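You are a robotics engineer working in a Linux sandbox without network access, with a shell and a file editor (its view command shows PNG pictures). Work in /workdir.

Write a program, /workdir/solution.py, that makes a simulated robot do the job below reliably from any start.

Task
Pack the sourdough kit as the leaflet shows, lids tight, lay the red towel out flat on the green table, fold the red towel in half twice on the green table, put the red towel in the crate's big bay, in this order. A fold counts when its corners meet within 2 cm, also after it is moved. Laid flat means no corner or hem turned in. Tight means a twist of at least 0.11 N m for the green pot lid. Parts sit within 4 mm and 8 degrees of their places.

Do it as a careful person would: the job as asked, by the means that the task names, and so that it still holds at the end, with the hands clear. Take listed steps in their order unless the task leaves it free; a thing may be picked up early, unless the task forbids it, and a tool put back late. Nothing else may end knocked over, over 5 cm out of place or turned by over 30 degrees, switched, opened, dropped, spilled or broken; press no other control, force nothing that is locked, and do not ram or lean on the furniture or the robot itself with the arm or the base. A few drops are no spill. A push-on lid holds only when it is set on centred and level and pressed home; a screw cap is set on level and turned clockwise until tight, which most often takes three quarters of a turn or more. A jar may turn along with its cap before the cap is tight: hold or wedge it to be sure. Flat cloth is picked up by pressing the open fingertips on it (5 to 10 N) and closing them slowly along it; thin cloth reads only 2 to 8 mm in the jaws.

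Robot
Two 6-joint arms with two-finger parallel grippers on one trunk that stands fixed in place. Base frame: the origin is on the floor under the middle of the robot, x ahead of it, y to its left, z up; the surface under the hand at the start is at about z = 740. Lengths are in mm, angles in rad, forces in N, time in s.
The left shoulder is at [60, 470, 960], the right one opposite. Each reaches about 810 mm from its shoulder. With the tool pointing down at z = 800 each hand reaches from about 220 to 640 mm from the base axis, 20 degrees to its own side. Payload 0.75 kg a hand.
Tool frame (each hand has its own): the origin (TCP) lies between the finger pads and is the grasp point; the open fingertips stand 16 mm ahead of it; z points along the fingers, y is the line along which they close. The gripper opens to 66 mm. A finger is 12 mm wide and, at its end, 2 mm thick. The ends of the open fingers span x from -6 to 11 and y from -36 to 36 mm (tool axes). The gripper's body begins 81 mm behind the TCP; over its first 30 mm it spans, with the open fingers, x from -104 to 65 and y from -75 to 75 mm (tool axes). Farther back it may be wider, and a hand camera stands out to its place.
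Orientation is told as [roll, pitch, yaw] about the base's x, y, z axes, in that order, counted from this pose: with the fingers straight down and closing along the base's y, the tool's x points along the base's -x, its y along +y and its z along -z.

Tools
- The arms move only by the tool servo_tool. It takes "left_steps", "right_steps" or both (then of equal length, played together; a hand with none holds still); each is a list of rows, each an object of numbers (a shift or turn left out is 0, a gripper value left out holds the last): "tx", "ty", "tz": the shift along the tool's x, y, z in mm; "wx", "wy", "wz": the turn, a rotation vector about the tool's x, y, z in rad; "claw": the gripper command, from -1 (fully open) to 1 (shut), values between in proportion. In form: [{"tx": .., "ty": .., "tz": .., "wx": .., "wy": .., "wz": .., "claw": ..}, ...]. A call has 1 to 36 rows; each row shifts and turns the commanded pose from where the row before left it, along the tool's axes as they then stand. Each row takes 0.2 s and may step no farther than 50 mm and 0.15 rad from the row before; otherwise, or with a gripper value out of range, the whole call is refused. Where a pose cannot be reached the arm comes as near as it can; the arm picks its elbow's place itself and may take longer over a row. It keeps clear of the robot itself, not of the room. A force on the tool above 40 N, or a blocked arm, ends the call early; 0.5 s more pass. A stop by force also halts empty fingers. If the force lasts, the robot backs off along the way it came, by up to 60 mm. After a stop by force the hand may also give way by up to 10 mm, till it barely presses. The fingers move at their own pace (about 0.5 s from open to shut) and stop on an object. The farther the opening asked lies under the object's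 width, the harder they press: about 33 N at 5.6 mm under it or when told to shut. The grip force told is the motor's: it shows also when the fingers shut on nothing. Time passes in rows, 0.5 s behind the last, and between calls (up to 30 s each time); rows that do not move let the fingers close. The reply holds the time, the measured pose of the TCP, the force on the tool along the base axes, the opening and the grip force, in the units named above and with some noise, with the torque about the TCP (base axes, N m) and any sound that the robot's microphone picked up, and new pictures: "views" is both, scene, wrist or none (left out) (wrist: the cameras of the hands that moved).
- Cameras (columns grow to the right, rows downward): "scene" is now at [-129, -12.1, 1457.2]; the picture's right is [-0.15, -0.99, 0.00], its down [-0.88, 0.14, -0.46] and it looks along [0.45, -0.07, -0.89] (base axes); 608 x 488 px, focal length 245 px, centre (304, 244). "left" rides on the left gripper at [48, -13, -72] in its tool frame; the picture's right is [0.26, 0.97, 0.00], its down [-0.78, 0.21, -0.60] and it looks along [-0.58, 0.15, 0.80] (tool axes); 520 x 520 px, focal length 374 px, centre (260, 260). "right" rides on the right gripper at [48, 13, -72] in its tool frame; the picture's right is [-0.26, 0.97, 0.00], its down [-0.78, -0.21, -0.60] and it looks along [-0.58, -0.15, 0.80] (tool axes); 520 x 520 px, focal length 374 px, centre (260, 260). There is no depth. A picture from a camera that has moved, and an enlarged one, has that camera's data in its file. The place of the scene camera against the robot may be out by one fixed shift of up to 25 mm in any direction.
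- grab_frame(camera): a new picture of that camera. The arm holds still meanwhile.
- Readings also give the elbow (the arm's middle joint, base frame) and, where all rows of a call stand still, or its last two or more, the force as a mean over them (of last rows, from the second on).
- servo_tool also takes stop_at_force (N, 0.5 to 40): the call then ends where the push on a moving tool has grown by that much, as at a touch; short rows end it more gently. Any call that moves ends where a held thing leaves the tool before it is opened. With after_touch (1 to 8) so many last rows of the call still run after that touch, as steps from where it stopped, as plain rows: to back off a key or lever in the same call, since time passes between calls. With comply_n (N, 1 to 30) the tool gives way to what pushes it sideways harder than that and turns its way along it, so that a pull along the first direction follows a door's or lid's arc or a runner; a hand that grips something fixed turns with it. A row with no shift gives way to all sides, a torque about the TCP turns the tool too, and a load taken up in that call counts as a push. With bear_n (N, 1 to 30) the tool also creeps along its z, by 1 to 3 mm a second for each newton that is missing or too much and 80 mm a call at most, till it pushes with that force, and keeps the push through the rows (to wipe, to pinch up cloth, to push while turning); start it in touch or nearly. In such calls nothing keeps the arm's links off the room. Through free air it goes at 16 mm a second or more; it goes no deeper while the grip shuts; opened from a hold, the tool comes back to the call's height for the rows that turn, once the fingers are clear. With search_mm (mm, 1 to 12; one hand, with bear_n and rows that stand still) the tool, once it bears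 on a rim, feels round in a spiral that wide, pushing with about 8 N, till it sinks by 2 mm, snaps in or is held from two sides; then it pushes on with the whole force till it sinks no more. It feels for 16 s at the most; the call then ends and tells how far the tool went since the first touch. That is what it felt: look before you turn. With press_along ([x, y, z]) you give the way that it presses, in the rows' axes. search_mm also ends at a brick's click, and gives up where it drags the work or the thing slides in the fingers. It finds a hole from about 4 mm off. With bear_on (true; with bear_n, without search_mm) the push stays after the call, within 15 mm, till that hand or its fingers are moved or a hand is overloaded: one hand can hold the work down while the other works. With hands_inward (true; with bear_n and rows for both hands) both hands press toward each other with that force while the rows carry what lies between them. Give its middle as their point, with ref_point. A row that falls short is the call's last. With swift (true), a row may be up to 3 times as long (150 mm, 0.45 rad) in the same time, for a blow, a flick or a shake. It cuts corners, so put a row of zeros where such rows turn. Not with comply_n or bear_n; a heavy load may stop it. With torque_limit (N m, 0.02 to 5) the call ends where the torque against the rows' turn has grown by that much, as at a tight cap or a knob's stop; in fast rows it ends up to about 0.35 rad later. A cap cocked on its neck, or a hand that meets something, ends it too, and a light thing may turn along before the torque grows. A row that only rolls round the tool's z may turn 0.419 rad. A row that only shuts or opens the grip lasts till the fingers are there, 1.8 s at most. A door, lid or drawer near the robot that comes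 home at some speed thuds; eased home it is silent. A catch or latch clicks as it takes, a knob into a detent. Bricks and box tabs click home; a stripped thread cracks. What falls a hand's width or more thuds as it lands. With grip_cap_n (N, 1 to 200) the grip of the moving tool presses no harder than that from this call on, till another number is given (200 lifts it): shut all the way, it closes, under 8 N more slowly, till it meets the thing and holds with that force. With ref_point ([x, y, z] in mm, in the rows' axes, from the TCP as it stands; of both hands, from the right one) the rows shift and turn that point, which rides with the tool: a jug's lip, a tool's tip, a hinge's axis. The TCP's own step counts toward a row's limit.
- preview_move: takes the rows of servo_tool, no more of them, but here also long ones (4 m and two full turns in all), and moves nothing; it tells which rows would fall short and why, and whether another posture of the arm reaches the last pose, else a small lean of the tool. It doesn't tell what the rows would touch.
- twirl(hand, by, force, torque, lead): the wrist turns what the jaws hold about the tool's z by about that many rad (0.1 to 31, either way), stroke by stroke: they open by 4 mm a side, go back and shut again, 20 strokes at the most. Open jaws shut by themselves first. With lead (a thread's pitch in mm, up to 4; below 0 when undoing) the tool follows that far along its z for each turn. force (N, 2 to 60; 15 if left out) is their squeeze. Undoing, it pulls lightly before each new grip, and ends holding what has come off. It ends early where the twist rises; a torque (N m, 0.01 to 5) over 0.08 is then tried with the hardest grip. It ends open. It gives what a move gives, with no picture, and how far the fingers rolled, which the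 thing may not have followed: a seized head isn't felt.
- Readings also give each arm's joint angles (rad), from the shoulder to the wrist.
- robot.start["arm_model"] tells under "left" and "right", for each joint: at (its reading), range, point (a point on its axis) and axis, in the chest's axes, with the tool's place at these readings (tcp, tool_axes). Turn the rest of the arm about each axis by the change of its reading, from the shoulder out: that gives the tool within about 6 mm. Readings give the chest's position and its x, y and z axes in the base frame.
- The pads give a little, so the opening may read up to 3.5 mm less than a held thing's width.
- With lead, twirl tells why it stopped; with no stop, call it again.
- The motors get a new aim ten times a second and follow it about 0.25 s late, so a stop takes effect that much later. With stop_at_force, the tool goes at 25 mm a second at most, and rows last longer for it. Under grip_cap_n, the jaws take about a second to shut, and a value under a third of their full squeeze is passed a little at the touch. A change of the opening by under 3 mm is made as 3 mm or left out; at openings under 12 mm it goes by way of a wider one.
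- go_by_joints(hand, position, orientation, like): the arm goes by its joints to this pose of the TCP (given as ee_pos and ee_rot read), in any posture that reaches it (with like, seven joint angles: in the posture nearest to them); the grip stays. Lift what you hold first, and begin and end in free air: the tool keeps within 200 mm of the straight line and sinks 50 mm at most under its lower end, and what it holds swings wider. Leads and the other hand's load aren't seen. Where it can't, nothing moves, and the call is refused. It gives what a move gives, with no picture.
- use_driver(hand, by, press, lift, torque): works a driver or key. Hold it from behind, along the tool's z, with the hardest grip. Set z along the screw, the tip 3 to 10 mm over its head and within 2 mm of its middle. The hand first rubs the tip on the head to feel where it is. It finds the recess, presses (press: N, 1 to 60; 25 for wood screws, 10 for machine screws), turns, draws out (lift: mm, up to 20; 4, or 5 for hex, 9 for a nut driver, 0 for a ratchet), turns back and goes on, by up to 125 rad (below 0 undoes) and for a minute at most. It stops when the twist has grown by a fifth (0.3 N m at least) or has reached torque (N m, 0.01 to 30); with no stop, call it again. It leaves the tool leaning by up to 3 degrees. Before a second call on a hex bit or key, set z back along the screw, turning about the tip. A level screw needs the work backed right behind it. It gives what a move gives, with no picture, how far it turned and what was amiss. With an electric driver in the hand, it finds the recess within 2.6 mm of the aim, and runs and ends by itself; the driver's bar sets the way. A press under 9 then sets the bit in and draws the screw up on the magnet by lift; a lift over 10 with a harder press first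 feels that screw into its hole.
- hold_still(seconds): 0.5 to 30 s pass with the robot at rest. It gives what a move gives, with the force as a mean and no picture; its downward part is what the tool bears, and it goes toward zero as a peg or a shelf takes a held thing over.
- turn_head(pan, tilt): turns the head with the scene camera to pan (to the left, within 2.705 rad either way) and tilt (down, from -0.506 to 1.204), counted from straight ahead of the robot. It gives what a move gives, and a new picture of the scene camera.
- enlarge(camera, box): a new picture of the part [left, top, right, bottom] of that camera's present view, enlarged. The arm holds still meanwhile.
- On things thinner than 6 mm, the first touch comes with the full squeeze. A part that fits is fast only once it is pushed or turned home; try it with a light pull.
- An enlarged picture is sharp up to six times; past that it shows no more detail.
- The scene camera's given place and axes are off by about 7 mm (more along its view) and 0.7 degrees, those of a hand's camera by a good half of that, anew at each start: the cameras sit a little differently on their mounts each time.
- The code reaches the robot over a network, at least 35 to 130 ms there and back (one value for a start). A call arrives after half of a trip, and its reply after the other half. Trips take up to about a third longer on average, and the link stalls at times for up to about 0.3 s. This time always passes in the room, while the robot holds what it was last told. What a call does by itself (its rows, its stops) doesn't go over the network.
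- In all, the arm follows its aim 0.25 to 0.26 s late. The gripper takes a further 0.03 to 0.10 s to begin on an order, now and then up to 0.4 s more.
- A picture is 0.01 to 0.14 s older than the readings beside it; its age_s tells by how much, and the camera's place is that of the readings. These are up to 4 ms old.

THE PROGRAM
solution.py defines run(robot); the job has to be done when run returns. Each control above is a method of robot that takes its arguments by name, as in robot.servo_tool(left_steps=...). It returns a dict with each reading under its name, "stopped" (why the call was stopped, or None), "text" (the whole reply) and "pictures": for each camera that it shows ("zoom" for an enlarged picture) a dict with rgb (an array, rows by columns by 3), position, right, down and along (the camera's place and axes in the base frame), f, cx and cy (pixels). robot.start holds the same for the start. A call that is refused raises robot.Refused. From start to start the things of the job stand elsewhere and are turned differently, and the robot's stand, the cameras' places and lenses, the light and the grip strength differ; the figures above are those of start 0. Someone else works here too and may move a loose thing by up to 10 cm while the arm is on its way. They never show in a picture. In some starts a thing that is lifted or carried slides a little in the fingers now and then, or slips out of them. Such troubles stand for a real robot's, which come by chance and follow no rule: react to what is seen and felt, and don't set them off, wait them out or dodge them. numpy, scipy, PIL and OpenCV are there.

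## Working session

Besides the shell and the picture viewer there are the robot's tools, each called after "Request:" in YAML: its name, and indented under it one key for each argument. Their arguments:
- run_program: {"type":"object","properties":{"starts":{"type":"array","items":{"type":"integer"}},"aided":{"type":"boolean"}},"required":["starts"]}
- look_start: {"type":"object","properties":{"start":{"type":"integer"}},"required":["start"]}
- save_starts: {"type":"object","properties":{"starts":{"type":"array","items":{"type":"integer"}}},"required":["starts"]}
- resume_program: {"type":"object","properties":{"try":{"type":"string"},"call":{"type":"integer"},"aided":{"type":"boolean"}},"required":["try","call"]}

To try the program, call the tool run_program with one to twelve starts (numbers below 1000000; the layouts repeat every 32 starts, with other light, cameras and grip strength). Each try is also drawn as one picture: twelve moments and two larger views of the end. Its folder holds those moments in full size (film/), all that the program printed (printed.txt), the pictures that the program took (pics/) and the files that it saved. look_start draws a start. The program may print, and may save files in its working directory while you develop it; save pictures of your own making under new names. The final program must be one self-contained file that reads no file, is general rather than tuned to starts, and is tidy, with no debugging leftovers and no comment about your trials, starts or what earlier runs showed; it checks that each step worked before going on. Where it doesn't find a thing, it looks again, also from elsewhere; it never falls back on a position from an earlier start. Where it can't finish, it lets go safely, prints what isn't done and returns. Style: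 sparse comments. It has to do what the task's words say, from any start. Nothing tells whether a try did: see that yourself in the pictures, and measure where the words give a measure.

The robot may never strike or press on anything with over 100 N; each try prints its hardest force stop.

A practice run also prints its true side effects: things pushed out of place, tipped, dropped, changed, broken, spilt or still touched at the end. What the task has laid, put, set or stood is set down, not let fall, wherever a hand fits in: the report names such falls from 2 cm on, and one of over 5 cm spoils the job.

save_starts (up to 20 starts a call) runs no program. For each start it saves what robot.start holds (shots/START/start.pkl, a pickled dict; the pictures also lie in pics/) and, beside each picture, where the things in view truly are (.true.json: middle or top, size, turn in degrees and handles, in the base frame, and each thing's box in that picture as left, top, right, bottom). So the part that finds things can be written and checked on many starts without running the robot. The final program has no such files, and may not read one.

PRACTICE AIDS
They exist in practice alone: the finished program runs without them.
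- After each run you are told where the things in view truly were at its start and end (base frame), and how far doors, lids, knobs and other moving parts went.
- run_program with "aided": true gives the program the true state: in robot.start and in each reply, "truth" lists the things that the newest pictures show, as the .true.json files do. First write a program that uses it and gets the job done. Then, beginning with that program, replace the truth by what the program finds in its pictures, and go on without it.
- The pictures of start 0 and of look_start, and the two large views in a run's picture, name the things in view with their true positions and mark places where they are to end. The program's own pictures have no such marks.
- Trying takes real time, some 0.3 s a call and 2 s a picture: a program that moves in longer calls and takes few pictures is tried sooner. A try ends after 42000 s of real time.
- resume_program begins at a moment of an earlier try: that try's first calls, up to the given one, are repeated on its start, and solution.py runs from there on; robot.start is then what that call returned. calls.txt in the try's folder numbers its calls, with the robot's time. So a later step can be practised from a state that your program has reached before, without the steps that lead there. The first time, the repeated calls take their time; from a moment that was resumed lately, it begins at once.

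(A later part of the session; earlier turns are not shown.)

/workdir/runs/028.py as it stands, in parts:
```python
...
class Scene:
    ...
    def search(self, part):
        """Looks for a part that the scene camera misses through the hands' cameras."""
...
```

```bash
cd /workdir; cat dev/dbg.py dev/ident.py dev/x2.py; cat seg.sh strip.py
```

```text
def draw(view, things, others=(), scale=1):
    I = cv2.resize(np.uint8(view.rgb[..., ::-1] * (0.6 + 0.4 * view.clear[..., None])), None, fx=scale, fy=scale, interpolation=cv2.INTER_CUBIC)
    for t in things:
        if t.T is None: continue
        P, u, n = trace(view, t, others)
        if len(P) < 2: continue
        o, s = probe(view, t.tint, u, n, 2)
        for a, oo, ss in zip(u, o, s):
            cv2.circle(I, tuple(int(x) for x in ((a + .5) * scale - .5) * 16), 14, (255, 255, 0) if ss > .3 and abs(oo) < 1.5 else (0, 0, 255), -1, cv2.LINE_AA, 4)
    return I


import sys as _sys, pickle as _pickle, time as _time, os as _os
np.set_printoptions(precision=1, suppress=True, linewidth=220)
DBG = {'n': 0, 'truth': {}, 't': 0, 'out': None, 'log': None, 'offline': False, 't0': _time.time()}
TRUE_NAMES = {'crate': 'sourdough kit crate', 'green pot': 'starter pot', 'yellow pot': 'flour pot', 'purple pot': 'seed pot', 'blue pot': 'salt pot', 'brush': 'round flour brush',
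              'scraper': 'small bowl scraper', 'green lid': 'green pot lid', 'yellow lid': 'yellow pot lid', 'purple lid': 'purple pot lid', 'blue lid': 'blue pot lid'}
def tw(g): return g * [1, 1, 1, 1 / DEG, 1 / DEG, 1 / DEG]
def log(*a):
    if DBG['offline']: return print(*a)
    if DBG['out'] is None: DBG['out'] = open('out.txt', 'w', buffering=1)
    print(f"{DBG['n']} {DBG['t']:.0f}s", *a, file=DBG['out'])
def record(name, k, r):
    DBG['n'] += 1; DBG['t'] = r.get('time_s', DBG['t'])
    for t in r.get('truth') or []: DBG['truth'][t['name']] = t
    if DBG['offline']: return
    if DBG['log'] is None: DBG['log'] = open('log.pkl', 'wb')
    _pickle.dump((name, k, {a: b for a, b in r.items() if a != 'pictures'}, _time.time() - DBG['t0']), DBG['log']); DBG['log'].flush()
    odd = {a: b for a, b in r.items() if not a.startswith(('left_', 'right_', 'chest', 'head')) and 'joints allow' not in a and 'times; it has' not in a and a != 'taken' and not a.startswith(('stops so', 'stopped in')) and a not in ('pictures', 'text', 'truth', 'time_s') and b is not None}
    if odd: log('  !', name, odd)
def show(tag, view, things=(), others=()):
    if not DBG['offline']: cv2.imwrite(f"d{DBG['n']:04d}_{tag}.jpg", draw(view, things, others))
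def truth(thing, raw=False):
    t = DBG['truth'].get(TRUE_NAMES.get(thing.name, thing.name))
    if raw: return log('  RAW', t)
    if t and thing.T is not None:
        log('  TRUE', thing.name, t['centre'], 'tilt', t['tilt'], 'yaw', t['yaw'], 'est-true', thing.middle - t['centre'] - DBG.get('gauge', 0), 'tilt %.1f' % (tilt(thing.T) / DEG), 'yaw %.1f' % (bearing(thing.T[:3, 0]) / DEG), {k: v for k, v in t.items() if k not in ('name', 'centre', 'size', 'yaw', 'tilt', 'foot_top_z')})
def gauge(scene):
    t = DBG['truth'].get('green table')
    if t: DBG['gauge'] = scene.table.foot - t['top']; log('gauge', DBG['gauge'])
def seated(packer, part):
    t = DBG['truth'].get(TRUE_NAMES.get(part.name, part.name)); c = DBG['truth'].get('sourdough kit crate')
    if t and c:
        C = standing(c['centre'], bearing(packer.scene.crate.T[:3, 0]))
        log('  SEAT', part.name, np.array(t['centre']) - carry(C @ part.seat, part.height / 2 * Z), 'tilt', t['tilt'], 'yaw', t['yaw'], 'z', t['foot_top_z'], 'crate', c['centre'][:2], c['yaw'], 'F', packer.rig.reply['right_ft_force'])
def snap(rig, tag, cams=()):
    if DBG['offline']: return
    u = rig.head.project(np.array([470, 60, 830.]))
    rgb = rig.call('enlarge', camera='scene', box=[u[0] - 115, u[1] - 92, u[0] + 115, u[1] + 92])['pictures']['zoom']['rgb']
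    cv2.imwrite(f"s{DBG['n']:04d}_{tag}.jpg", np.asarray(rgb)[..., ::-1])
    cloth(tag)
    for c in cams:
        cv2.imwrite(f"s{DBG['n']:04d}_{tag}_{c}.jpg", np.asarray(rig.call('grab_frame', camera=c)['pictures'][c]['rgb'])[..., ::-1])
def cloth(tag=''):
    t = DBG['truth'].get('red towel')
    if t: log('  CLOTH', tag, np.int32(t['own_corners']).tolist(), t['lies_open'], t['top_z'], {k: v for k, v in t.items() if k not in ('name', 'centre', 'corners', 'own_corners', 'lies_open', 'top_z', 'box')})
def show_outline(view, o):
    if DBG['offline']: return
    I = np.uint8(view.rgb[..., ::-1]).copy()
    for p in view.project(o.points[::3]): cv2.circle(I, tuple(map(int, p)), 1, (255, 255, 0), -1)
    for t in o.tips:
        a, b = view.project(np.array([t.point, t.point + 25 * t.out]))
        cv2.line(I, tuple(map(int, a)), tuple(map(int, b)), (0, 255, 255), 2); cv2.putText(I, '%.0f' % (t.angle / DEG), tuple(map(int, b)), 0, .7, (0, 255, 255), 2)
        if t.hem is not None: cv2.line(I, tuple(map(int, a)), tuple(map(int, view.project(t.point + 45 * t.hem))), (255, 0, 0), 3)
    I = cv2.copyMakeBorder(I, 0, 0, 0, max(660 - I.shape[1], 0), 0)
    x = int(np.clip(view.project(o.points).mean(0)[0] - 330, 0, I.shape[1] - 660))
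    cv2.imwrite(f"s{DBG['n']:04d}_look.jpg", I[:, x:x + 660])
    log('  look', 'area %.3f flaw %.1f' % (o.area, o.flaw()), o.sides, np.int32(o.corners[:, :2]).tolist(), [(np.int32(t.point[:2]).tolist(), int(t.angle / DEG)) for t in o.tips]); cloth()
    _pickle.dump((cv2.imencode('.png', np.uint8(view.rgb + .5))[1], view.T, view.f, view.centre + .5, DBG['truth'].get('red towel'), DBG.get('gauge')), open(f"v{DBG['n']:04d}.pkl", 'wb'))
def checkpoint(scene, tag, **more):
    rig = scene.rig
    st = dict(arms=[{k: v for k, v in vars(a).items() if k not in ('rig', 'load')} for a in rig.arms], head=(rig.head.T, rig.head.f, rig.head.centre + .5, rig.head.size),
              things={t.name: t.T for t in [scene.table, scene.crate, scene.rest] + scene.parts}, packed=[t.name for t in scene.packed], towel=scene.towel, leaflet=scene.leaflet, more=more, gauge=DBG.get('gauge', 0))
    _pickle.dump(st, open(f"ck_{DBG['n']:04d}_{tag}.pkl", 'wb')); log('CHECKPOINT', tag)
def restore(robot):
    import base64, zlib
    S = _pickle.loads(zlib.decompress(base64.b64decode(STATE)))
    now = robot.hold_still(seconds=0.5)['time_s']; st = S[min(S, key=lambda t: abs(t + 0.7 - now))]; log('RESUME', st['more']['name'], now)
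    rig = Rig.__new__(Rig); rig.robot, rig.reply, rig.sounds = robot, robot.start, ''
    rig.arms = rig.left, rig.right = Arm.__new__(Arm), Arm.__new__(Arm)
    for a, d in zip(rig.arms, st['arms']): vars(a).update(d, rig=rig, load=None)
    T, f, c, size = st['head']; rig.head = View(np.zeros((size[1], size[0], 3)), T, f, c)
    rig.call('hold_still', seconds=0.5)
    s = Scene(rig)
    for t in [s.table, s.crate, s.rest] + s.parts: t.T = st['things'][t.name]
    s.packed = [t for t in s.parts if t.name in st['packed']]; s.towel, s.leaflet = st['towel'], st['leaflet']; DBG['gauge'] = st['gauge']
    return rig, s, st['more']
STARTS = {0: [276, 86, 1070, 399, -216, 1014, -129, -12, 1457, 2449], 1: [464, 369, 983, 349, -44, 1018, -120, 9, 1465, 2760], 2: [364, 205, 1012, 328, -131, 1007, -124, -3, 1461, 2277], 3: [286, 40, 1076, 364, -279, 1003, -117, -4, 1468, 2683], 4: [360, 211, 1012, 268, -109, 1061, -124, 2, 1461, 3103], 5: [352, 22, 950, 356, -361, 1075, -118, -12, 1467, 2854], 6: [362, 673, 1060, 366, -262, 1015, -97, 0, 1494, 2306], 7: [341, 88, 976, 431, -302, 1016, -126, -10, 1460, 2625], 8: [273, 98, 1052, 321, -148, 1007, -107, -12, 1480, 2462], 9: [345, 76, 986, 361, -208, 974, -99, -1, 1490, 2478], 10: [386, 229, 1038, 342, -86, 1009, -102, 14, 1486, 2717], 11: [463, 304, 974, 328, -130, 982, -105, 1, 1482, 2279], 12: [344, 79, 994, 315, -160, 1040, -124, 0, 1461, 3038], 13: [342, 87, 979, 352, -225, 1047, -102, 7, 1486, 2351], 14: [356, 218, 1011, 343, -79, 1014, -108, 1, 1478, 2718], 15: [395, 604, 939, 393, -444, 1049, -110, -17, 1477, 2284], 16: [437, 310, 1022, 345, -68, 994, -104, 6, 1484, 2966], 17: [354, 221, 1026, 278, -76, 1057, -121, -8, 1464, 2345], 18: [311, 169, 1058, 329, -129, 1042, -101, -6, 1488, 2460], 19: [396, 275, 1057, 346, -62, 990,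 -112, 8, 1474, 2687], 20: [341, 91, 1030, 348, -230, 1018, -126, -9, 1460, 2306], 21: [348, 62, 1017, 470, -360, 1015, -116, -14, 1470, 2711], 22: [286, 40, 1057, 402, -298, 1053, -122, -8, 1462, 3007], 23: [265, 118, 1081, 373, -186, 996, -123, -5, 1462, 2447], 24: [408, 221, 993, 347, -55, 1012, -129, 7, 1457, 2292], 25: [353, 223, 1067, 347, -55, 983, -110, 6, 1475, 2681], 26: [418, 261, 979, 286, -23, 1074, -126, -2, 1459, 2288], 27: [347, 66, 1024, 404, -225, 997, -104, -16, 1485, 2374], 28: [328, 132, 1035, 270, -103, 1060, -101, -2, 1488, 2865], 29: [304, 740, 1062, 324, -140, 1045, -102, 4, 1486, 2436], 30: [328, 135, 1040, 332, -120, 1045, -110, -2, 1476, 3028], 31: [286, 44, 1074, 433, -404, 1079, -119, -13, 1466, 2389]}
def identify(s):
    v = list(s['left_ee_pos']) + list(s['right_ee_pos']) + list(s['pictures']['scene']['position']) + [10 * s['pictures']['scene']['f']]
    return min(STARTS, key=lambda i: norm(np.subtract(STARTS[i], v)))
class Cap(BaseException): pass
_record = record
def record(*a):
    _record(*a)
    if _time.time() - DBG['t0'] > DBG.get('cap', 1e9): raise Cap
import traceback as _tb
def attempt(step):
    try: step(); return True
    except Exception: log('EXCEPTION', _tb.format_exc())
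_take = Packer.take
def take(self, arm, part, hold):
    ok = _take(self, arm, part, hold)
    where, lean, side = DBG.get('drops', {}).get(part.name, (None,) * 3)
    if ok and where and side in ('', arm.side):
        del DBG['drops'][part.name]; s = self.scene
        at = {'table': arm.tip * (1, 1, 0) + TABLE * Z, 'free': next(self.free_spots(Relief(s, part), 60), pose(arm.tip * (1, 1, 0) + TABLE * Z))[:3, 3], 'towel': GRID[s.towel > 0].mean(0) + 30 * Z, 'bay': carry(s.crate.T, 20 * Y), 'deck': carry(s.crate.T, [35, -125, 40])}[where]
        T = reaching(arm, at + 95 * Z, downward(arm.radial(at)), min(180 - tilt(hold) / DEG + lean, 60))
        Relief(s, part).travel({arm: T})
        log('DROP', part.name, where, 'tilt %.0f' % (tilt(arm.tool @ arm.hold) / DEG))
        arm.grip(OPEN); arm.go(shifted(arm.tool, 30 * Z)); arm.grip(0); arm.check_load()
    return ok
Packer.take = take
DROPS = {0: {'brush': ('free', 50, ''), 'green pot': ('bay', 0, 'right'), 'yellow lid': ('table', 0, '')},
         5: {'scraper': ('free', 0, ''), 'purple pot': ('free', 50, '')},
         13: {'yellow pot': ('towel', 0, ''), 'blue pot': ('deck', 0, 'right')},
         20: {'brush': ('bay', 50, 'right'), 'green pot': ('free', 50, '')}}
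def run(robot):
    rig = Rig(robot); s = Scene(rig); p, f = Packer(rig, s), Folder(rig, s)
    n = identify(robot.start); DBG.update(cap=125 * 60, drops=DROPS.get(n, {}), gape=50.0 if n in (10, 24, 14, 5, 13) else 66.0); log('START', n, DBG['gape'])
    try:
        s.survey(); gauge(s); s.calibrate()
        if n in (1, 10, 19, 24, 25, 14): s.parts, s.pots, s.lids, p.set_rest_aside = [], [], [], lambda: None
        else:
            if not attempt(p.pack): attempt(p.let_go); s.parts = list(s.packed)
            log('PACKED', [t.name for t in s.packed], 'real %.0f' % (_time.time() - DBG['t0'])); checkpoint(s, 'packed')
        for k in range(3):
            log('TOWEL', attempt(lambda: put_towel_away(s, p, f)), 'real %.0f' % (_time.time() - DBG['t0']))
            if _time.time() - DBG['t0'] > DBG['cap'] - 1500: break
        attempt(p.put_rest_back)
    except Cap: log('CAP')
# seg.sh run_start from to [width]
grep -vE "lower|  find" runs/$1/out.txt | awk -v a=$2 -v b=$3 '$1+0>=a && $1+0<=b' | sed "s/  */ /g; s/\.0\([],]\)/\1/g; s/'//g; s/ {}//" | cut -c1-${4:-200}
import sys,cv2,numpy as np,os
# strip.py cols width files...
cols,w=int(sys.argv[1]),int(sys.argv[2]); h=int(w*.78); T=[]
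for f in sys.argv[3:]:
    I=cv2.imread(f); k=min(w/I.shape[1],h/I.shape[0]); I=cv2.resize(I,None,fx=k,fy=k,interpolation=cv2.INTER_AREA)[:h,:w]
    I=cv2.copyMakeBorder(I,0,h-I.shape[0],0,w-I.shape[1],0); cv2.putText(I,f.split('start')[-1][:-4].replace('/s0',' '),(2,12),0,.42,(255,255,255),1); T.append(I)
T+=[0*T[0]]*(-len(T)%cols)
cv2.imwrite('/workdir/v/a.png',np.vstack([np.hstack(T[i:i+cols]) for i in range(0,len(T),cols)]))
```

```bash
cd /workdir; ps aux | grep python | head; ls runs/028_start1 | head -150 | tr '\n' ' '; wc runs/028_start*/out.txt
```

```text
agent     9380  0.0  0.0   4320  2640 ?        S    11:35   0:00 grep python
calls.txt ck_0082_aside.pkl ck_0646_aside.pkl ck_0655_aside.pkl ck_0664_aside.pkl ck_0673_aside.pkl d0010_survey.jpg d0022_left.jpg d0022_right.jpg d0025_right.jpg d0042_survey.jpg d0045_right.jpg d0062_survey.jpg d0065_right.jpg d0082_survey.jpg d0646_survey.jpg d0655_survey.jpg d0664_survey.jpg d0673_survey.jpg d0682_survey.jpg film film.png log.pkl out.txt pics printed.txt s0084_look.jpg s0086_look.jpg s0096_look.jpg s0105_look.jpg s0109_look.jpg s0111_look.jpg s0136_look.jpg s0138_look.jpg s0147_look.jpg s0151_look.jpg s0153_look.jpg s0167_look.jpg s0171_look.jpg s0176_look.jpg s0189_look.jpg s0193_look.jpg s0198_look.jpg s0200_look.jpg s0211_look.jpg s0215_look.jpg s0221_look.jpg s0223_look.jpg s0235_look.jpg s0239_look.jpg s0245_look.jpg s0247_look.jpg s0259_look.jpg s0263_look.jpg s0268_look.jpg s0282_look.jpg s0286_look.jpg s0291_look.jpg s0303_look.jpg s0307_look.jpg s0313_look.jpg s0327_look.jpg s0331_look.jpg s0336_look.jpg s0338_look.jpg s0350_look.jpg s0354_look.jpg s0359_look.jpg s0361_look.jpg s0373_look.jpg s0377_look.jpg s0382_look.jpg s0384_look.jpg s0396_look.jpg s0400_look.jpg s0406_look.jpg s0408_look.jpg s0419_look.jpg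 s0423_look.jpg s0428_look.jpg s0430_look.jpg s0441_look.jpg s0445_look.jpg s0450_look.jpg s0452_look.jpg s0464_look.jpg s0468_look.jpg s0474_look.jpg s0476_look.jpg s0487_look.jpg s0491_look.jpg s0496_look.jpg s0498_look.jpg s0510_hung.jpg s0512_laid.jpg s0518_look.jpg s0520_look.jpg s0522_look.jpg s0534_hung.jpg s0536_laid.jpg s0542_look.jpg s0544_look.jpg s0546_look.jpg s0557_look.jpg s0561_look.jpg s0566_look.jpg s0568_look.jpg s0580_hung.jpg s0582_laid.jpg s0588_look.jpg s0597_look.jpg s0599_look.jpg s0611_hung.jpg s0613_laid.jpg s0619_look.jpg s0621_look.jpg s0623_look.jpg s0635_look.jpg solution.py v0084.pkl v0086.pkl v0096.pkl v0105.pkl v0109.pkl v0111.pkl v0136.pkl v0138.pkl v0147.pkl v0151.pkl v0153.pkl v0167.pkl v0171.pkl v0176.pkl v0189.pkl v0193.pkl v0198.pkl v0200.pkl v0211.pkl v0215.pkl v0221.pkl v0223.pkl v0235.pkl v0239.pkl v0245.pkl v0247.pkl v0259.pkl v0263.pkl v0268.pkl v0282.pkl v0286.pkl   1149  16245  92978 runs/028_start0/out.txt
   473   9509  58449 runs/028_start1/out.txt
   421   8774  53672 runs/028_start10/out.txt
  1153  15959  89942 runs/028_start11/out.txt
   970  14465  84329 runs/028_start13/out.txt
   497  10354  63552 runs/028_start14/out.txt
   419   8602  52410 runs/028_start19/out.txt
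   884  10015  58726 runs/028_start20/out.txt
   495  10442  64445 runs/028_start24/out.txt
   445   9461  59008 runs/028_start25/out.txt
  1290  17246  98106 runs/028_start31/out.txt
  1044  15875  92465 runs/028_start5/out.txt
  9240 146947 868082 total
```

```bash
cd /workdir; grep -n "CHECKPOINT\|TROUBLE" runs/028_start0/out.txt | cut -c1-120 | tail -12; ls runs/028_start0/s*.jpg | wc -l; python3 strip.py 8 240 $(ls runs/028_start0/s*.jpg | head -56)
```

```text
98:105 152s TROUBLE the brush slipped out of the fingers
198:202 287s TROUBLE the green pot slipped out of the fingers
413:402 526s TROUBLE the purple pot does not go into its seat
624:630 813s TROUBLE the yellow lid slipped out of the fingers
794:811 1029s CHECKPOINT packed
851:937 1186s CHECKPOINT aside
55
```

View /workdir/v/a.png

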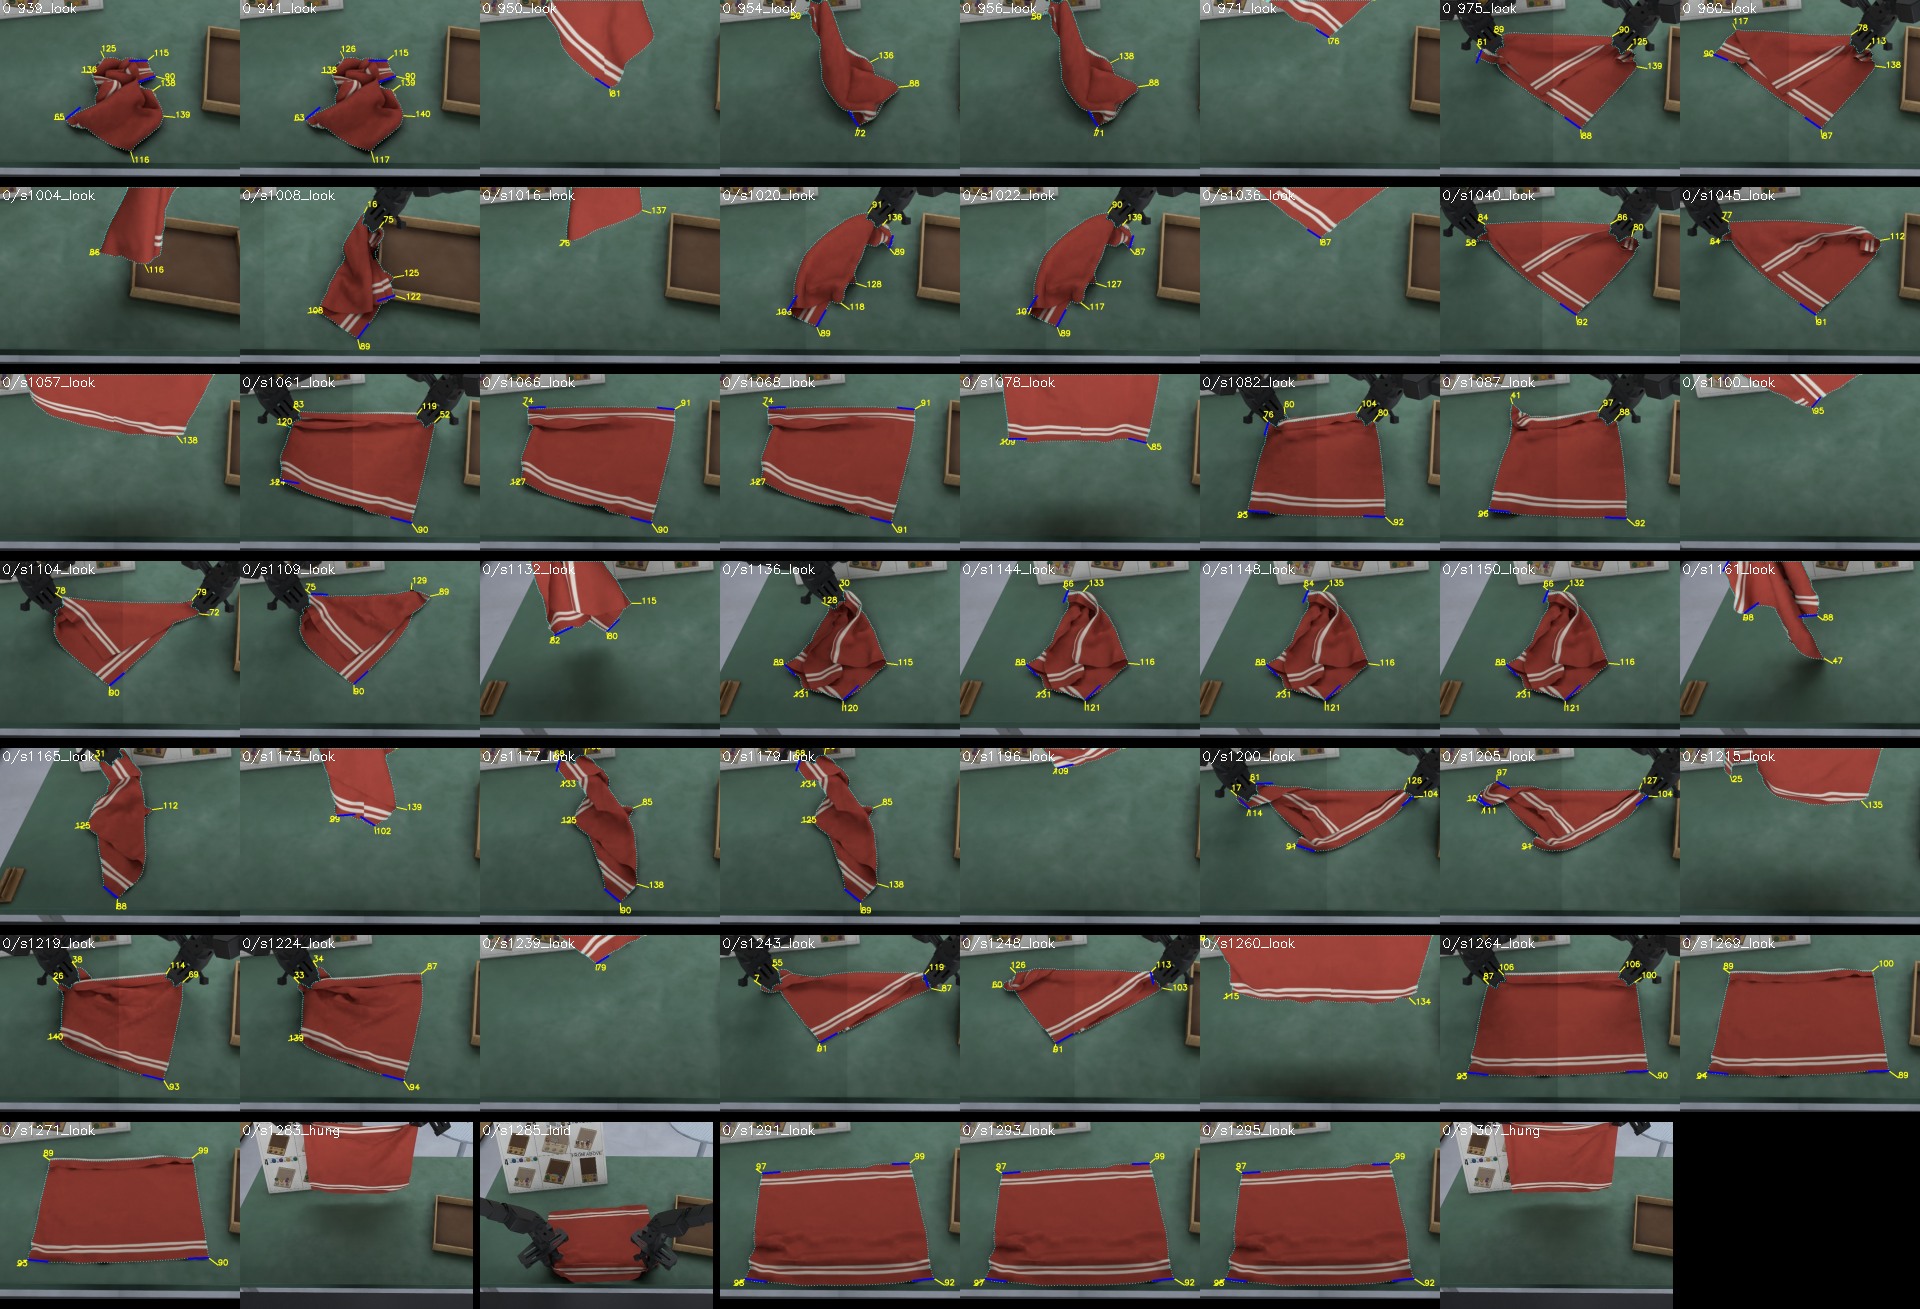

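```bash
cd /workdir; bash seg.sh 028_start0 1057 1110 260 | grep -v moved; bash seg.sh 028_start0 1264 1310 260 | grep -v moved
```

```text
1057 1370s look area 0.741 flaw 54.3 [290.3 284.3 621.9 291.2] [[531, -109], [788, -231], [781, 390], [583, 176]] [([781, 337], 66), ([537, -103], 138), ([787, -229], 63)]
1057 1370s CLOTH [[399, -154, 1140], [429, -100, 856], [496, 165, 957], [405, 223, 1157]] 0.12 1173.0
1057 1370s length 285.90833877295427 [ 424.4 223.2 1158.8]
1061 1379s look area 0.699 flaw 43.2 [359.8 343. 343.9 233.3] [[286, -77], [617, -167], [621, 176], [404, 261]] [([624, 205], 82), ([572, 233], 119), ([399, 218], 124), ([290, -77], 90), ([587, -155], 52), ([617, -111], 118)]
1061 1379s CLOTH [[556, -146, 742], [280, -88, 741], [440, 152, 741], [563, 219, 755]] 0.65 774.0
1066 1387s look area 0.780 flaw 22.0 [297.7 368.7 413.8 265.6] [[290, -78], [645, -177], [641, 236], [377, 206]] [([639, 236], 73), ([399, 217], 126), ([290, -77], 89), ([636, -159], 90)]
1066 1387s CLOTH [[627, -171, 741], [281, -88, 741], [440, 152, 741], [600, 216, 770]] 0.76 770.0
1068 1387s look area 0.780 flaw 22.5 [299.9 369. 413.6 264.8] [[290, -78], [645, -178], [641, 235], [378, 208]] [([639, 235], 73), ([399, 217], 127), ([290, -77], 90), ([636, -159], 90)]
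1068 1387s CLOTH [[627, -171, 741], [281, -88, 741], [440, 152, 741], [600, 216, 770]] 0.76 770.0
1072 1398s pinch left [429.9 165.9 742. ] lean 0 [3. 3.3 0.8] 2.2 50.0
1072 1398s pinch right [350.3 -71.1 742. ] lean 0 [-5.4 5.3 0.3] 2.2 50.0
1076 1406s span 270.2917992999422 254.2128338780193
1078 1406s look area 0.781 flaw 6.2 [346. 271.8 474.2 272.6] [[522, -111], [787, -169], [782, 304], [518, 234]] [([781, 304], 74), ([525, 239], 109), ([515, -107], 84), ([788, -166], 78)]
1078 1406s CLOTH [[409, -101, 851], [399, -96, 1140], [442, 190, 1097], [449, 111, 869]] 0.1 1176.0
1078 1406s length 304.21664784634334 [ 421.9 170.7 1160.4]
1082 1414s look area 0.612 flaw 41.2 [306.4 328.6 285.5 266.8] [[302, -104], [631, -97], [577, 183], [310, 201]] [([617, 147], 59), ([584, 186], 76), ([317, 197], 93), ([305, -98], 92), ([591, -89], 80), ([625, -48], 103)]
1082 1414s CLOTH [[296, -110, 741], [556, -89, 743], [633, 175, 762], [357, 104, 749]] 0.61 773.0
1087 1422s look area 0.634 flaw 25.7 [313.4 320.3 268.1 290.2] [[298, -109], [618, -96], [600, 171], [311, 203]] [([655, 186], 40), ([319, 197], 95), ([302, -100], 91), ([594, -90], 88), ([629, -50], 97)]
1087 1422s CLOTH [[292, -110, 741], [558, -92, 743], [631, 173, 757], [356, 102, 750]] 0.62 773.0
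1091 1433s pinch left [372.4 168.8 742. ] lean 0 [-3.2 -1.5 0.9] 3.2 50.0
1098 1442s span 411.7061102605715 398.76074308968447
1100 1442s look area 0.189 flaw 10.6 [105. 192.7 367.6 160.3] [[650, 131], [785, -5], [781, 362], [695, 226]] [([781, 352], 37), ([641, 126], 94), ([785, -5], 43)]
1100 1442s CLOTH [[383, 82, 988], [400, -169, 1142], [445, 85, 920], [423, 170, 1156]] 0.18 1182.0
1100 1442s length 203.4160472736795 [ 425.4 -154.7 1159.1]
1104 1450s look area 0.435 flaw 50.9 [127. 309.2 415.7 220.1] [[368, 61], [604, -137], [623, 277], [430, 171]] [([628, 227], 77), ([350, 78], 89), ([571, -140], 71), ([621, -124], 79)]
1104 1450s CLOTH [[408, 86, 742], [554, -159, 741], [340, 69, 741], [587, 168, 756]] 0.41 785.0
1109 1458s look area 0.447 flaw 23.5 [236.4 373.3 307.7 131.7] [[336, 84], [658, -104], [627, 201], [504, 250]] [([641, 229], 75), ([353, 90], 89), ([637, -95], 89), ([664, -44], 129)]
1109 1458s CLOTH [[407, 99, 743], [603, -90, 760], [343, 81, 741], [604, 184, 747]] 0.43 786.0
1264 1704s look area 0.847 flaw 39.8 [391.3 311.8 389.4 309.5] [[320, -147], [632, -145], [611, 242], [301, 243]] [([615, 206], 105), ([581, 241], 86), ([315, 242], 93), ([322, -147], 89), ([592, -142], 99), ([630, -106], 106)]
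1264 1704s CLOTH [[312, -158, 741], [561, -137, 748], [556, 211, 742], [305, 232, 741]] 0.79 776.0
1269 1713s look area 0.879 flaw 13.2 [390.8 321.3 386.3 308.1] [[319, -148], [641, -140], [610, 244], [302, 242]] [([622, 246], 89), ([316, 243], 93), ([322, -148], 89), ([634, -139], 99)]
1269 1713s CLOTH [[312, -158, 741], [598, -144, 750], [573, 227, 754], [306, 233, 741]] 0.86 757.0
1271 1713s look area 0.879 flaw 13.3 [390.8 321.5 386.4 308.3] [[320, -148], [641, -140], [610, 244], [302, 242]] [([622, 246], 89), ([315, 242], 93), ([322, -148], 89), ([634, -139], 99)]
1271 1713s CLOTH [[312, -158, 741], [598, -144, 750], [573, 227, 754], [306, 233, 741]] 0.86 757.0
1278 1725s pinch left [359.7 200. 742. ] lean 0 [-0.8 -0. 0.1] 3.6 50.0
1278 1725s pinch right [ 365.4 -103.8 742. ] lean 0 [-1.5 -0.6 -0.4] 2.5 50.0
1283 1734s CLOTH hung [[635, -121, 1065], [668, -134, 776], [640, 244, 789], [646, 193, 1055]] 0.16 1090.0
1285 1739s CLOTH laid [[301, -123, 749], [596, -137, 746], [561, 247, 741], [311, 199, 740]] 0.86 780.0
1287 1742s smoothed [(left, array([-20.8, 20.7, 0. ]), 50.0), (right, array([-17.7, -20.9, -0. ]), 50.0)]
1291 1748s look area 0.940 flaw 13.0 [389.1 350.6 395.3 322.6] [[262, -158], [611, -132], [574, 260], [253, 230]] [([572, 256], 97), ([269, 238], 97), ([273, -153], 91), ([611, -128], 99)]
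1291 1748s CLOTH [[263, -164, 741], [596, -137, 746], [562, 247, 741], [259, 228, 743]] 0.93 768.0
1293 1748s look area 0.940 flaw 13.2 [389.1 350.6 395.3 322.7] [[262, -158], [611, -132], [574, 260], [253, 230]] [([572, 256], 97), ([269, 239], 97), ([273, -153], 91), ([611, -128], 99)]
1293 1748s CLOTH [[263, -164, 741], [596, -137, 746], [562, 247, 741], [259, 228, 743]] 0.93 768.0
1295 1748s look area 0.940 flaw 13.2 [389. 350.6 395.4 322.8] [[262, -157], [611, -132], [574, 260], [253, 230]] [([572, 256], 97), ([269, 239], 97), ([273, -153], 91), ([611, -128], 99)]
1295 1748s CLOTH [[263, -164, 741], [596, -137, 746], [562, 247, 741], [259, 228, 743]] 0.93 768.0
1302 1761s pinch left [313.8 195.9 742. ] lean 0 [-1.8 -1. -0.1] 2.5 50.0
1302 1761s pinch right [ 316.7 -109.8 742. ] lean 0 [-2.4 0.3 -0.1] 3.2 50.0
1307 1770s CLOTH hung [[641, -121, 1057], [649, -146, 791], [614, 234, 791], [638, 197, 1057]] 0.17 1089.0
1308 1776s CAP
```

```bash
cd /workdir; for s in 11 5 31 20 13 1 10 19 24 25 14; do echo $s $(ls runs/028_start$s/s*.jpg | wc -l); done; python3 strip.py 9 216 $(ls runs/028_start11/s*.jpg | head -63)
```

```text
11 55
5 90
31 39
20 37
13 76
1 92
10 87
19 86
24 83
25 82
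14 97
```

View /workdir/v/a.png

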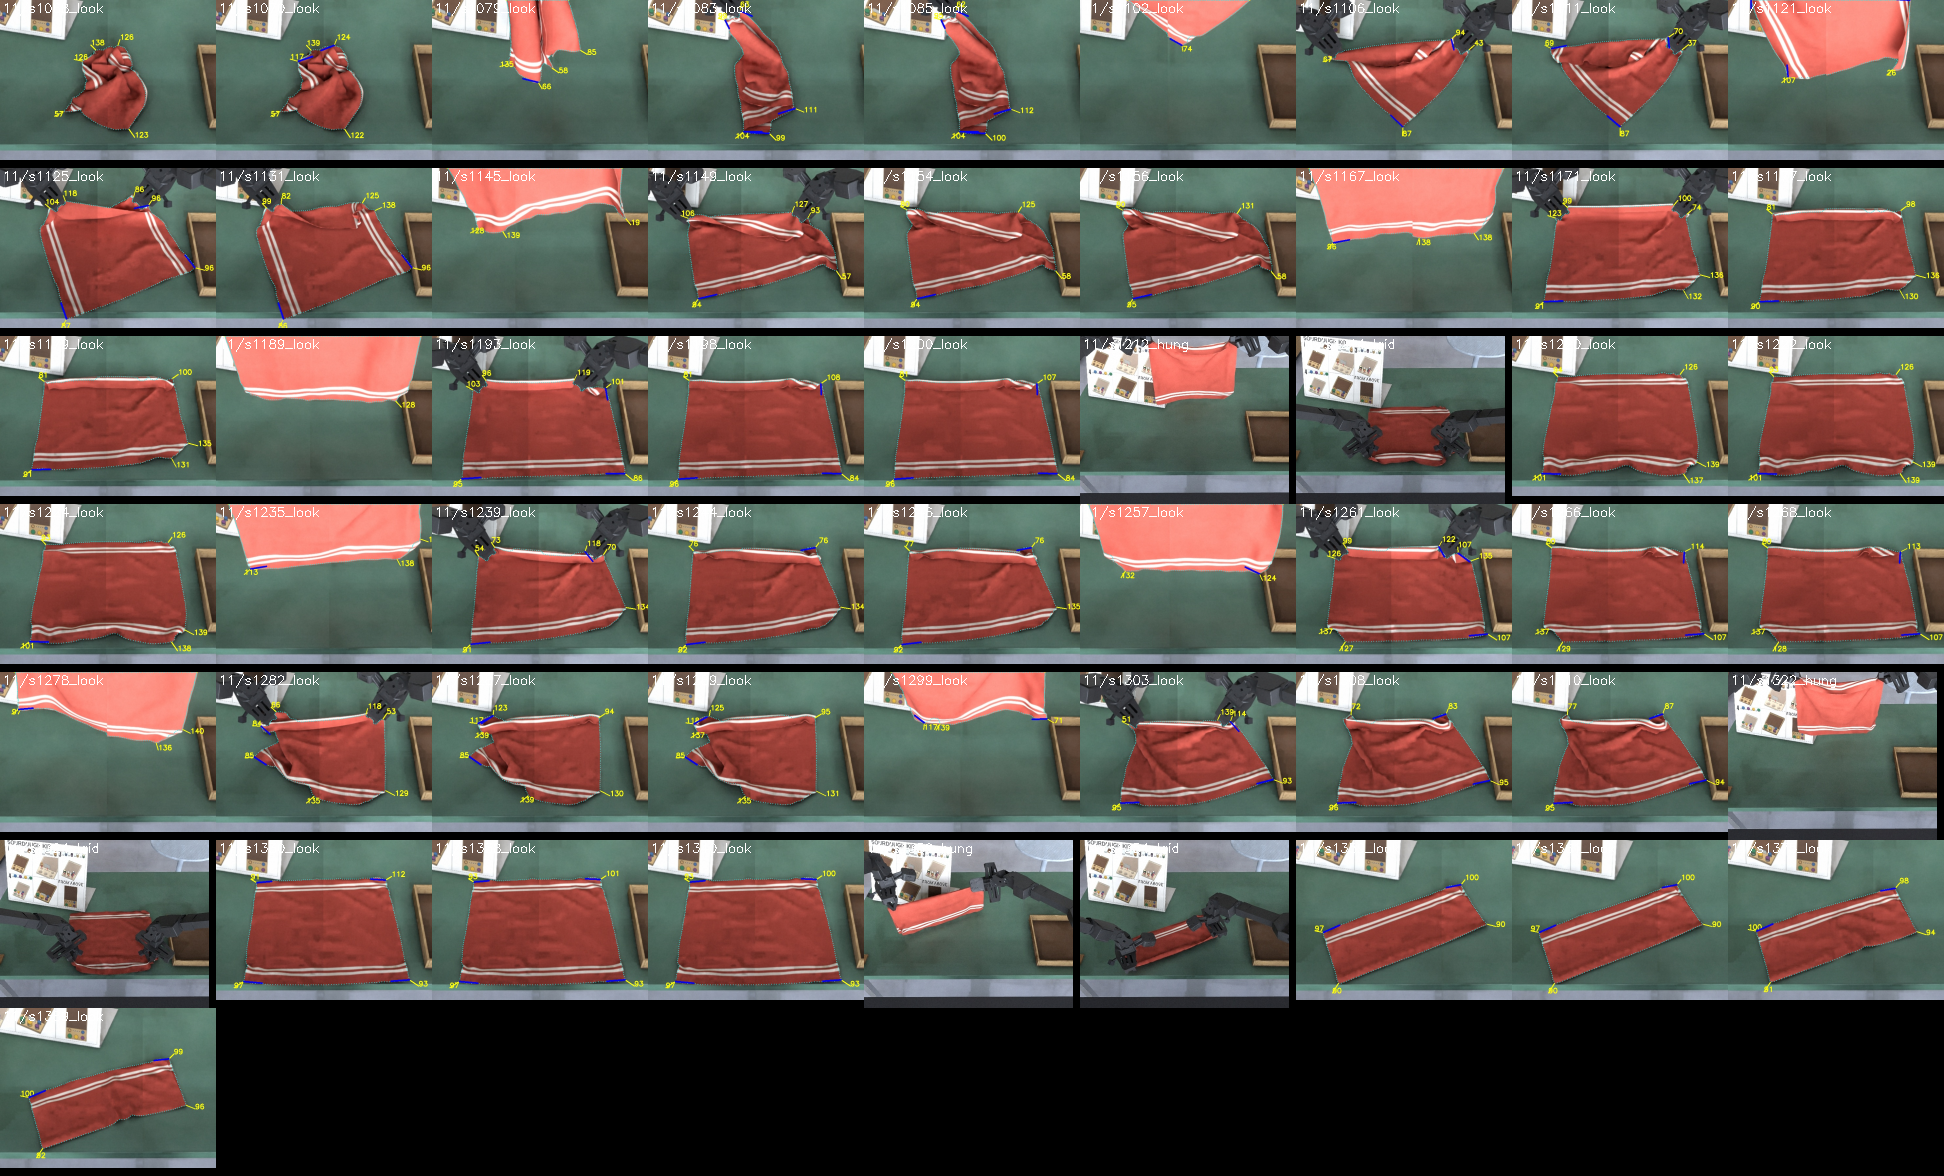

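```bash
cd /workdir; cat > pick.py <<'E'
import sys,glob,re,cv2,numpy as np
# pick.py run_start [from] [to]: distinct towel pictures
fs=sorted(glob.glob(f'runs/{sys.argv[1]}/s*.jpg')); lo=int(sys.argv[2]) if len(sys.argv)>2 else 0; hi=int(sys.argv[3]) if len(sys.argv)>3 else 99999
out=[];last=-9
for f in fs:
    n=int(re.search(r'/s(\d+)_',f).group(1))
    if not lo<=n<=hi or 'laid' in f: continue
    if n-last<=6 and 'look' in f and out and 'look' in out[-1] and n-last!=4: out[-1]=f
    else: out.append(f)
    last=n
print(' '.join(out))
E
python3 strip.py 9 216 $(python3 pick.py 028_start5); python3 pick.py 028_start5 | wc -w
```

```text
49
```

View /workdir/v/a.png

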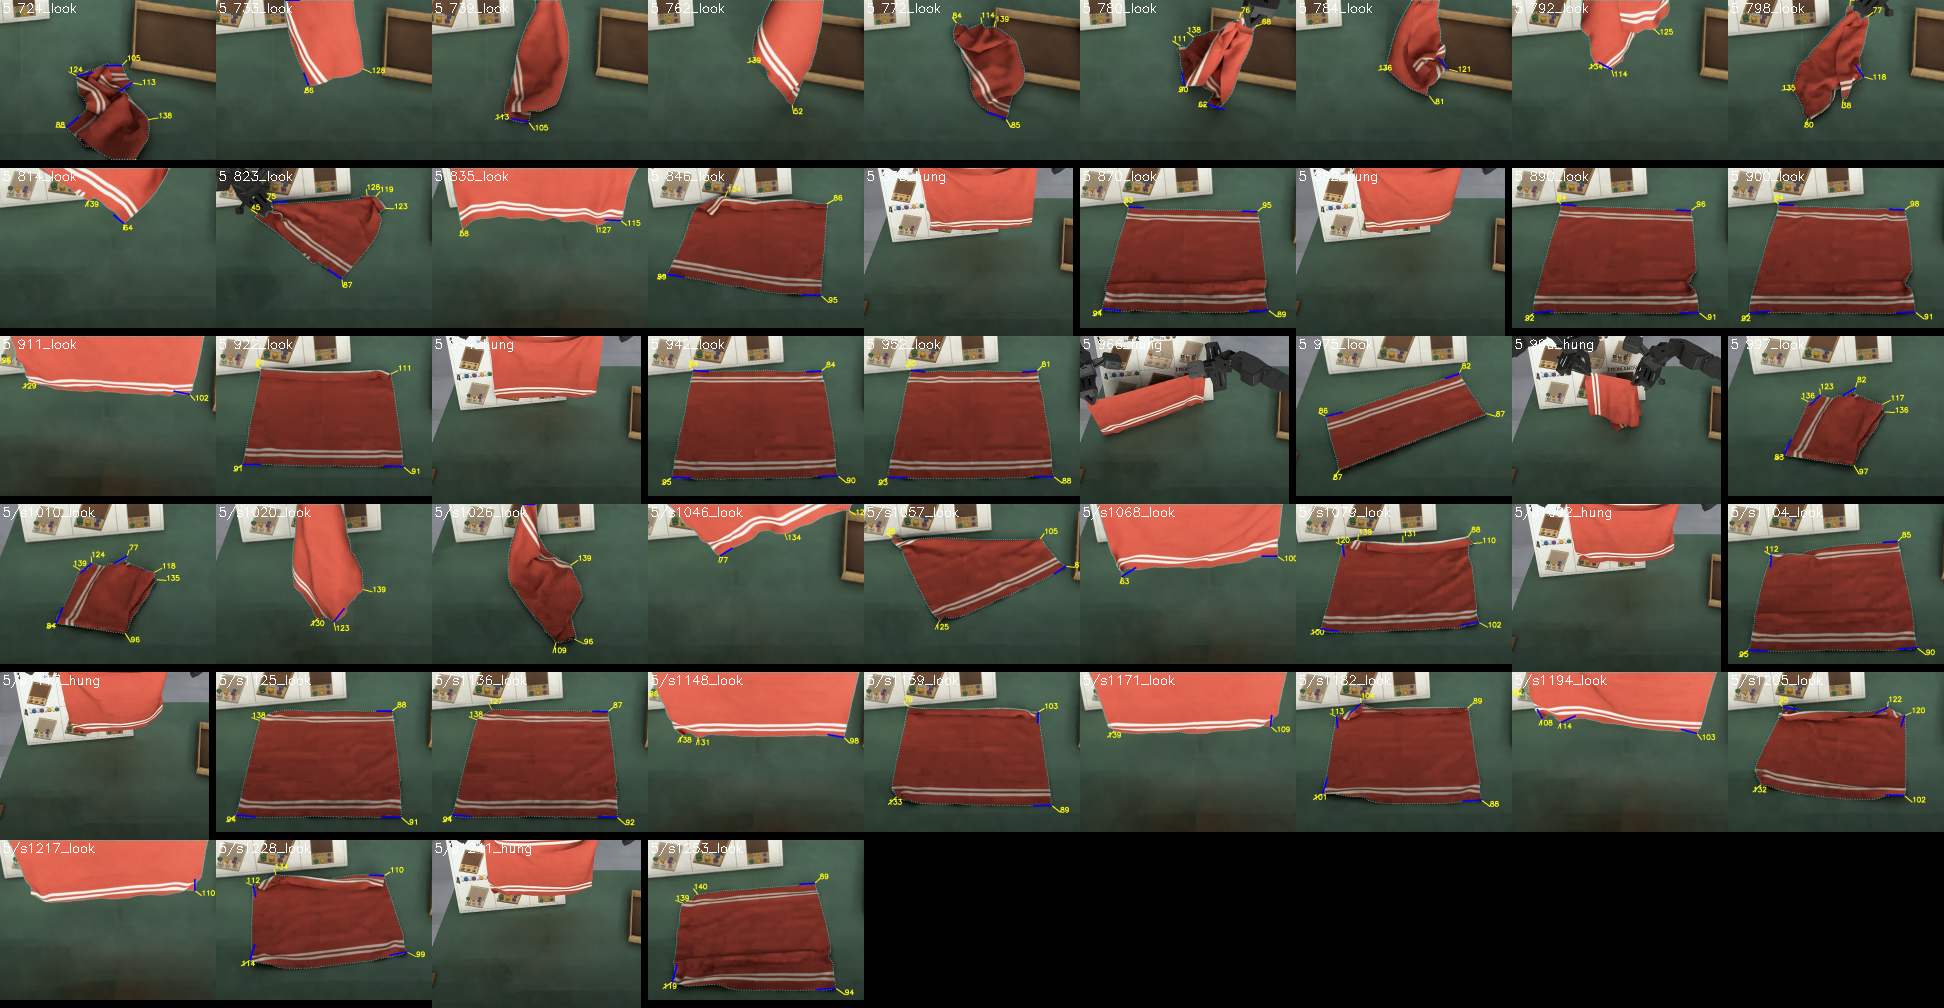

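```bash
cd /workdir; python3 strip.py 10 196 $(python3 pick.py 028_start10) $(python3 pick.py 028_start19)
```

```text
(no output)
```

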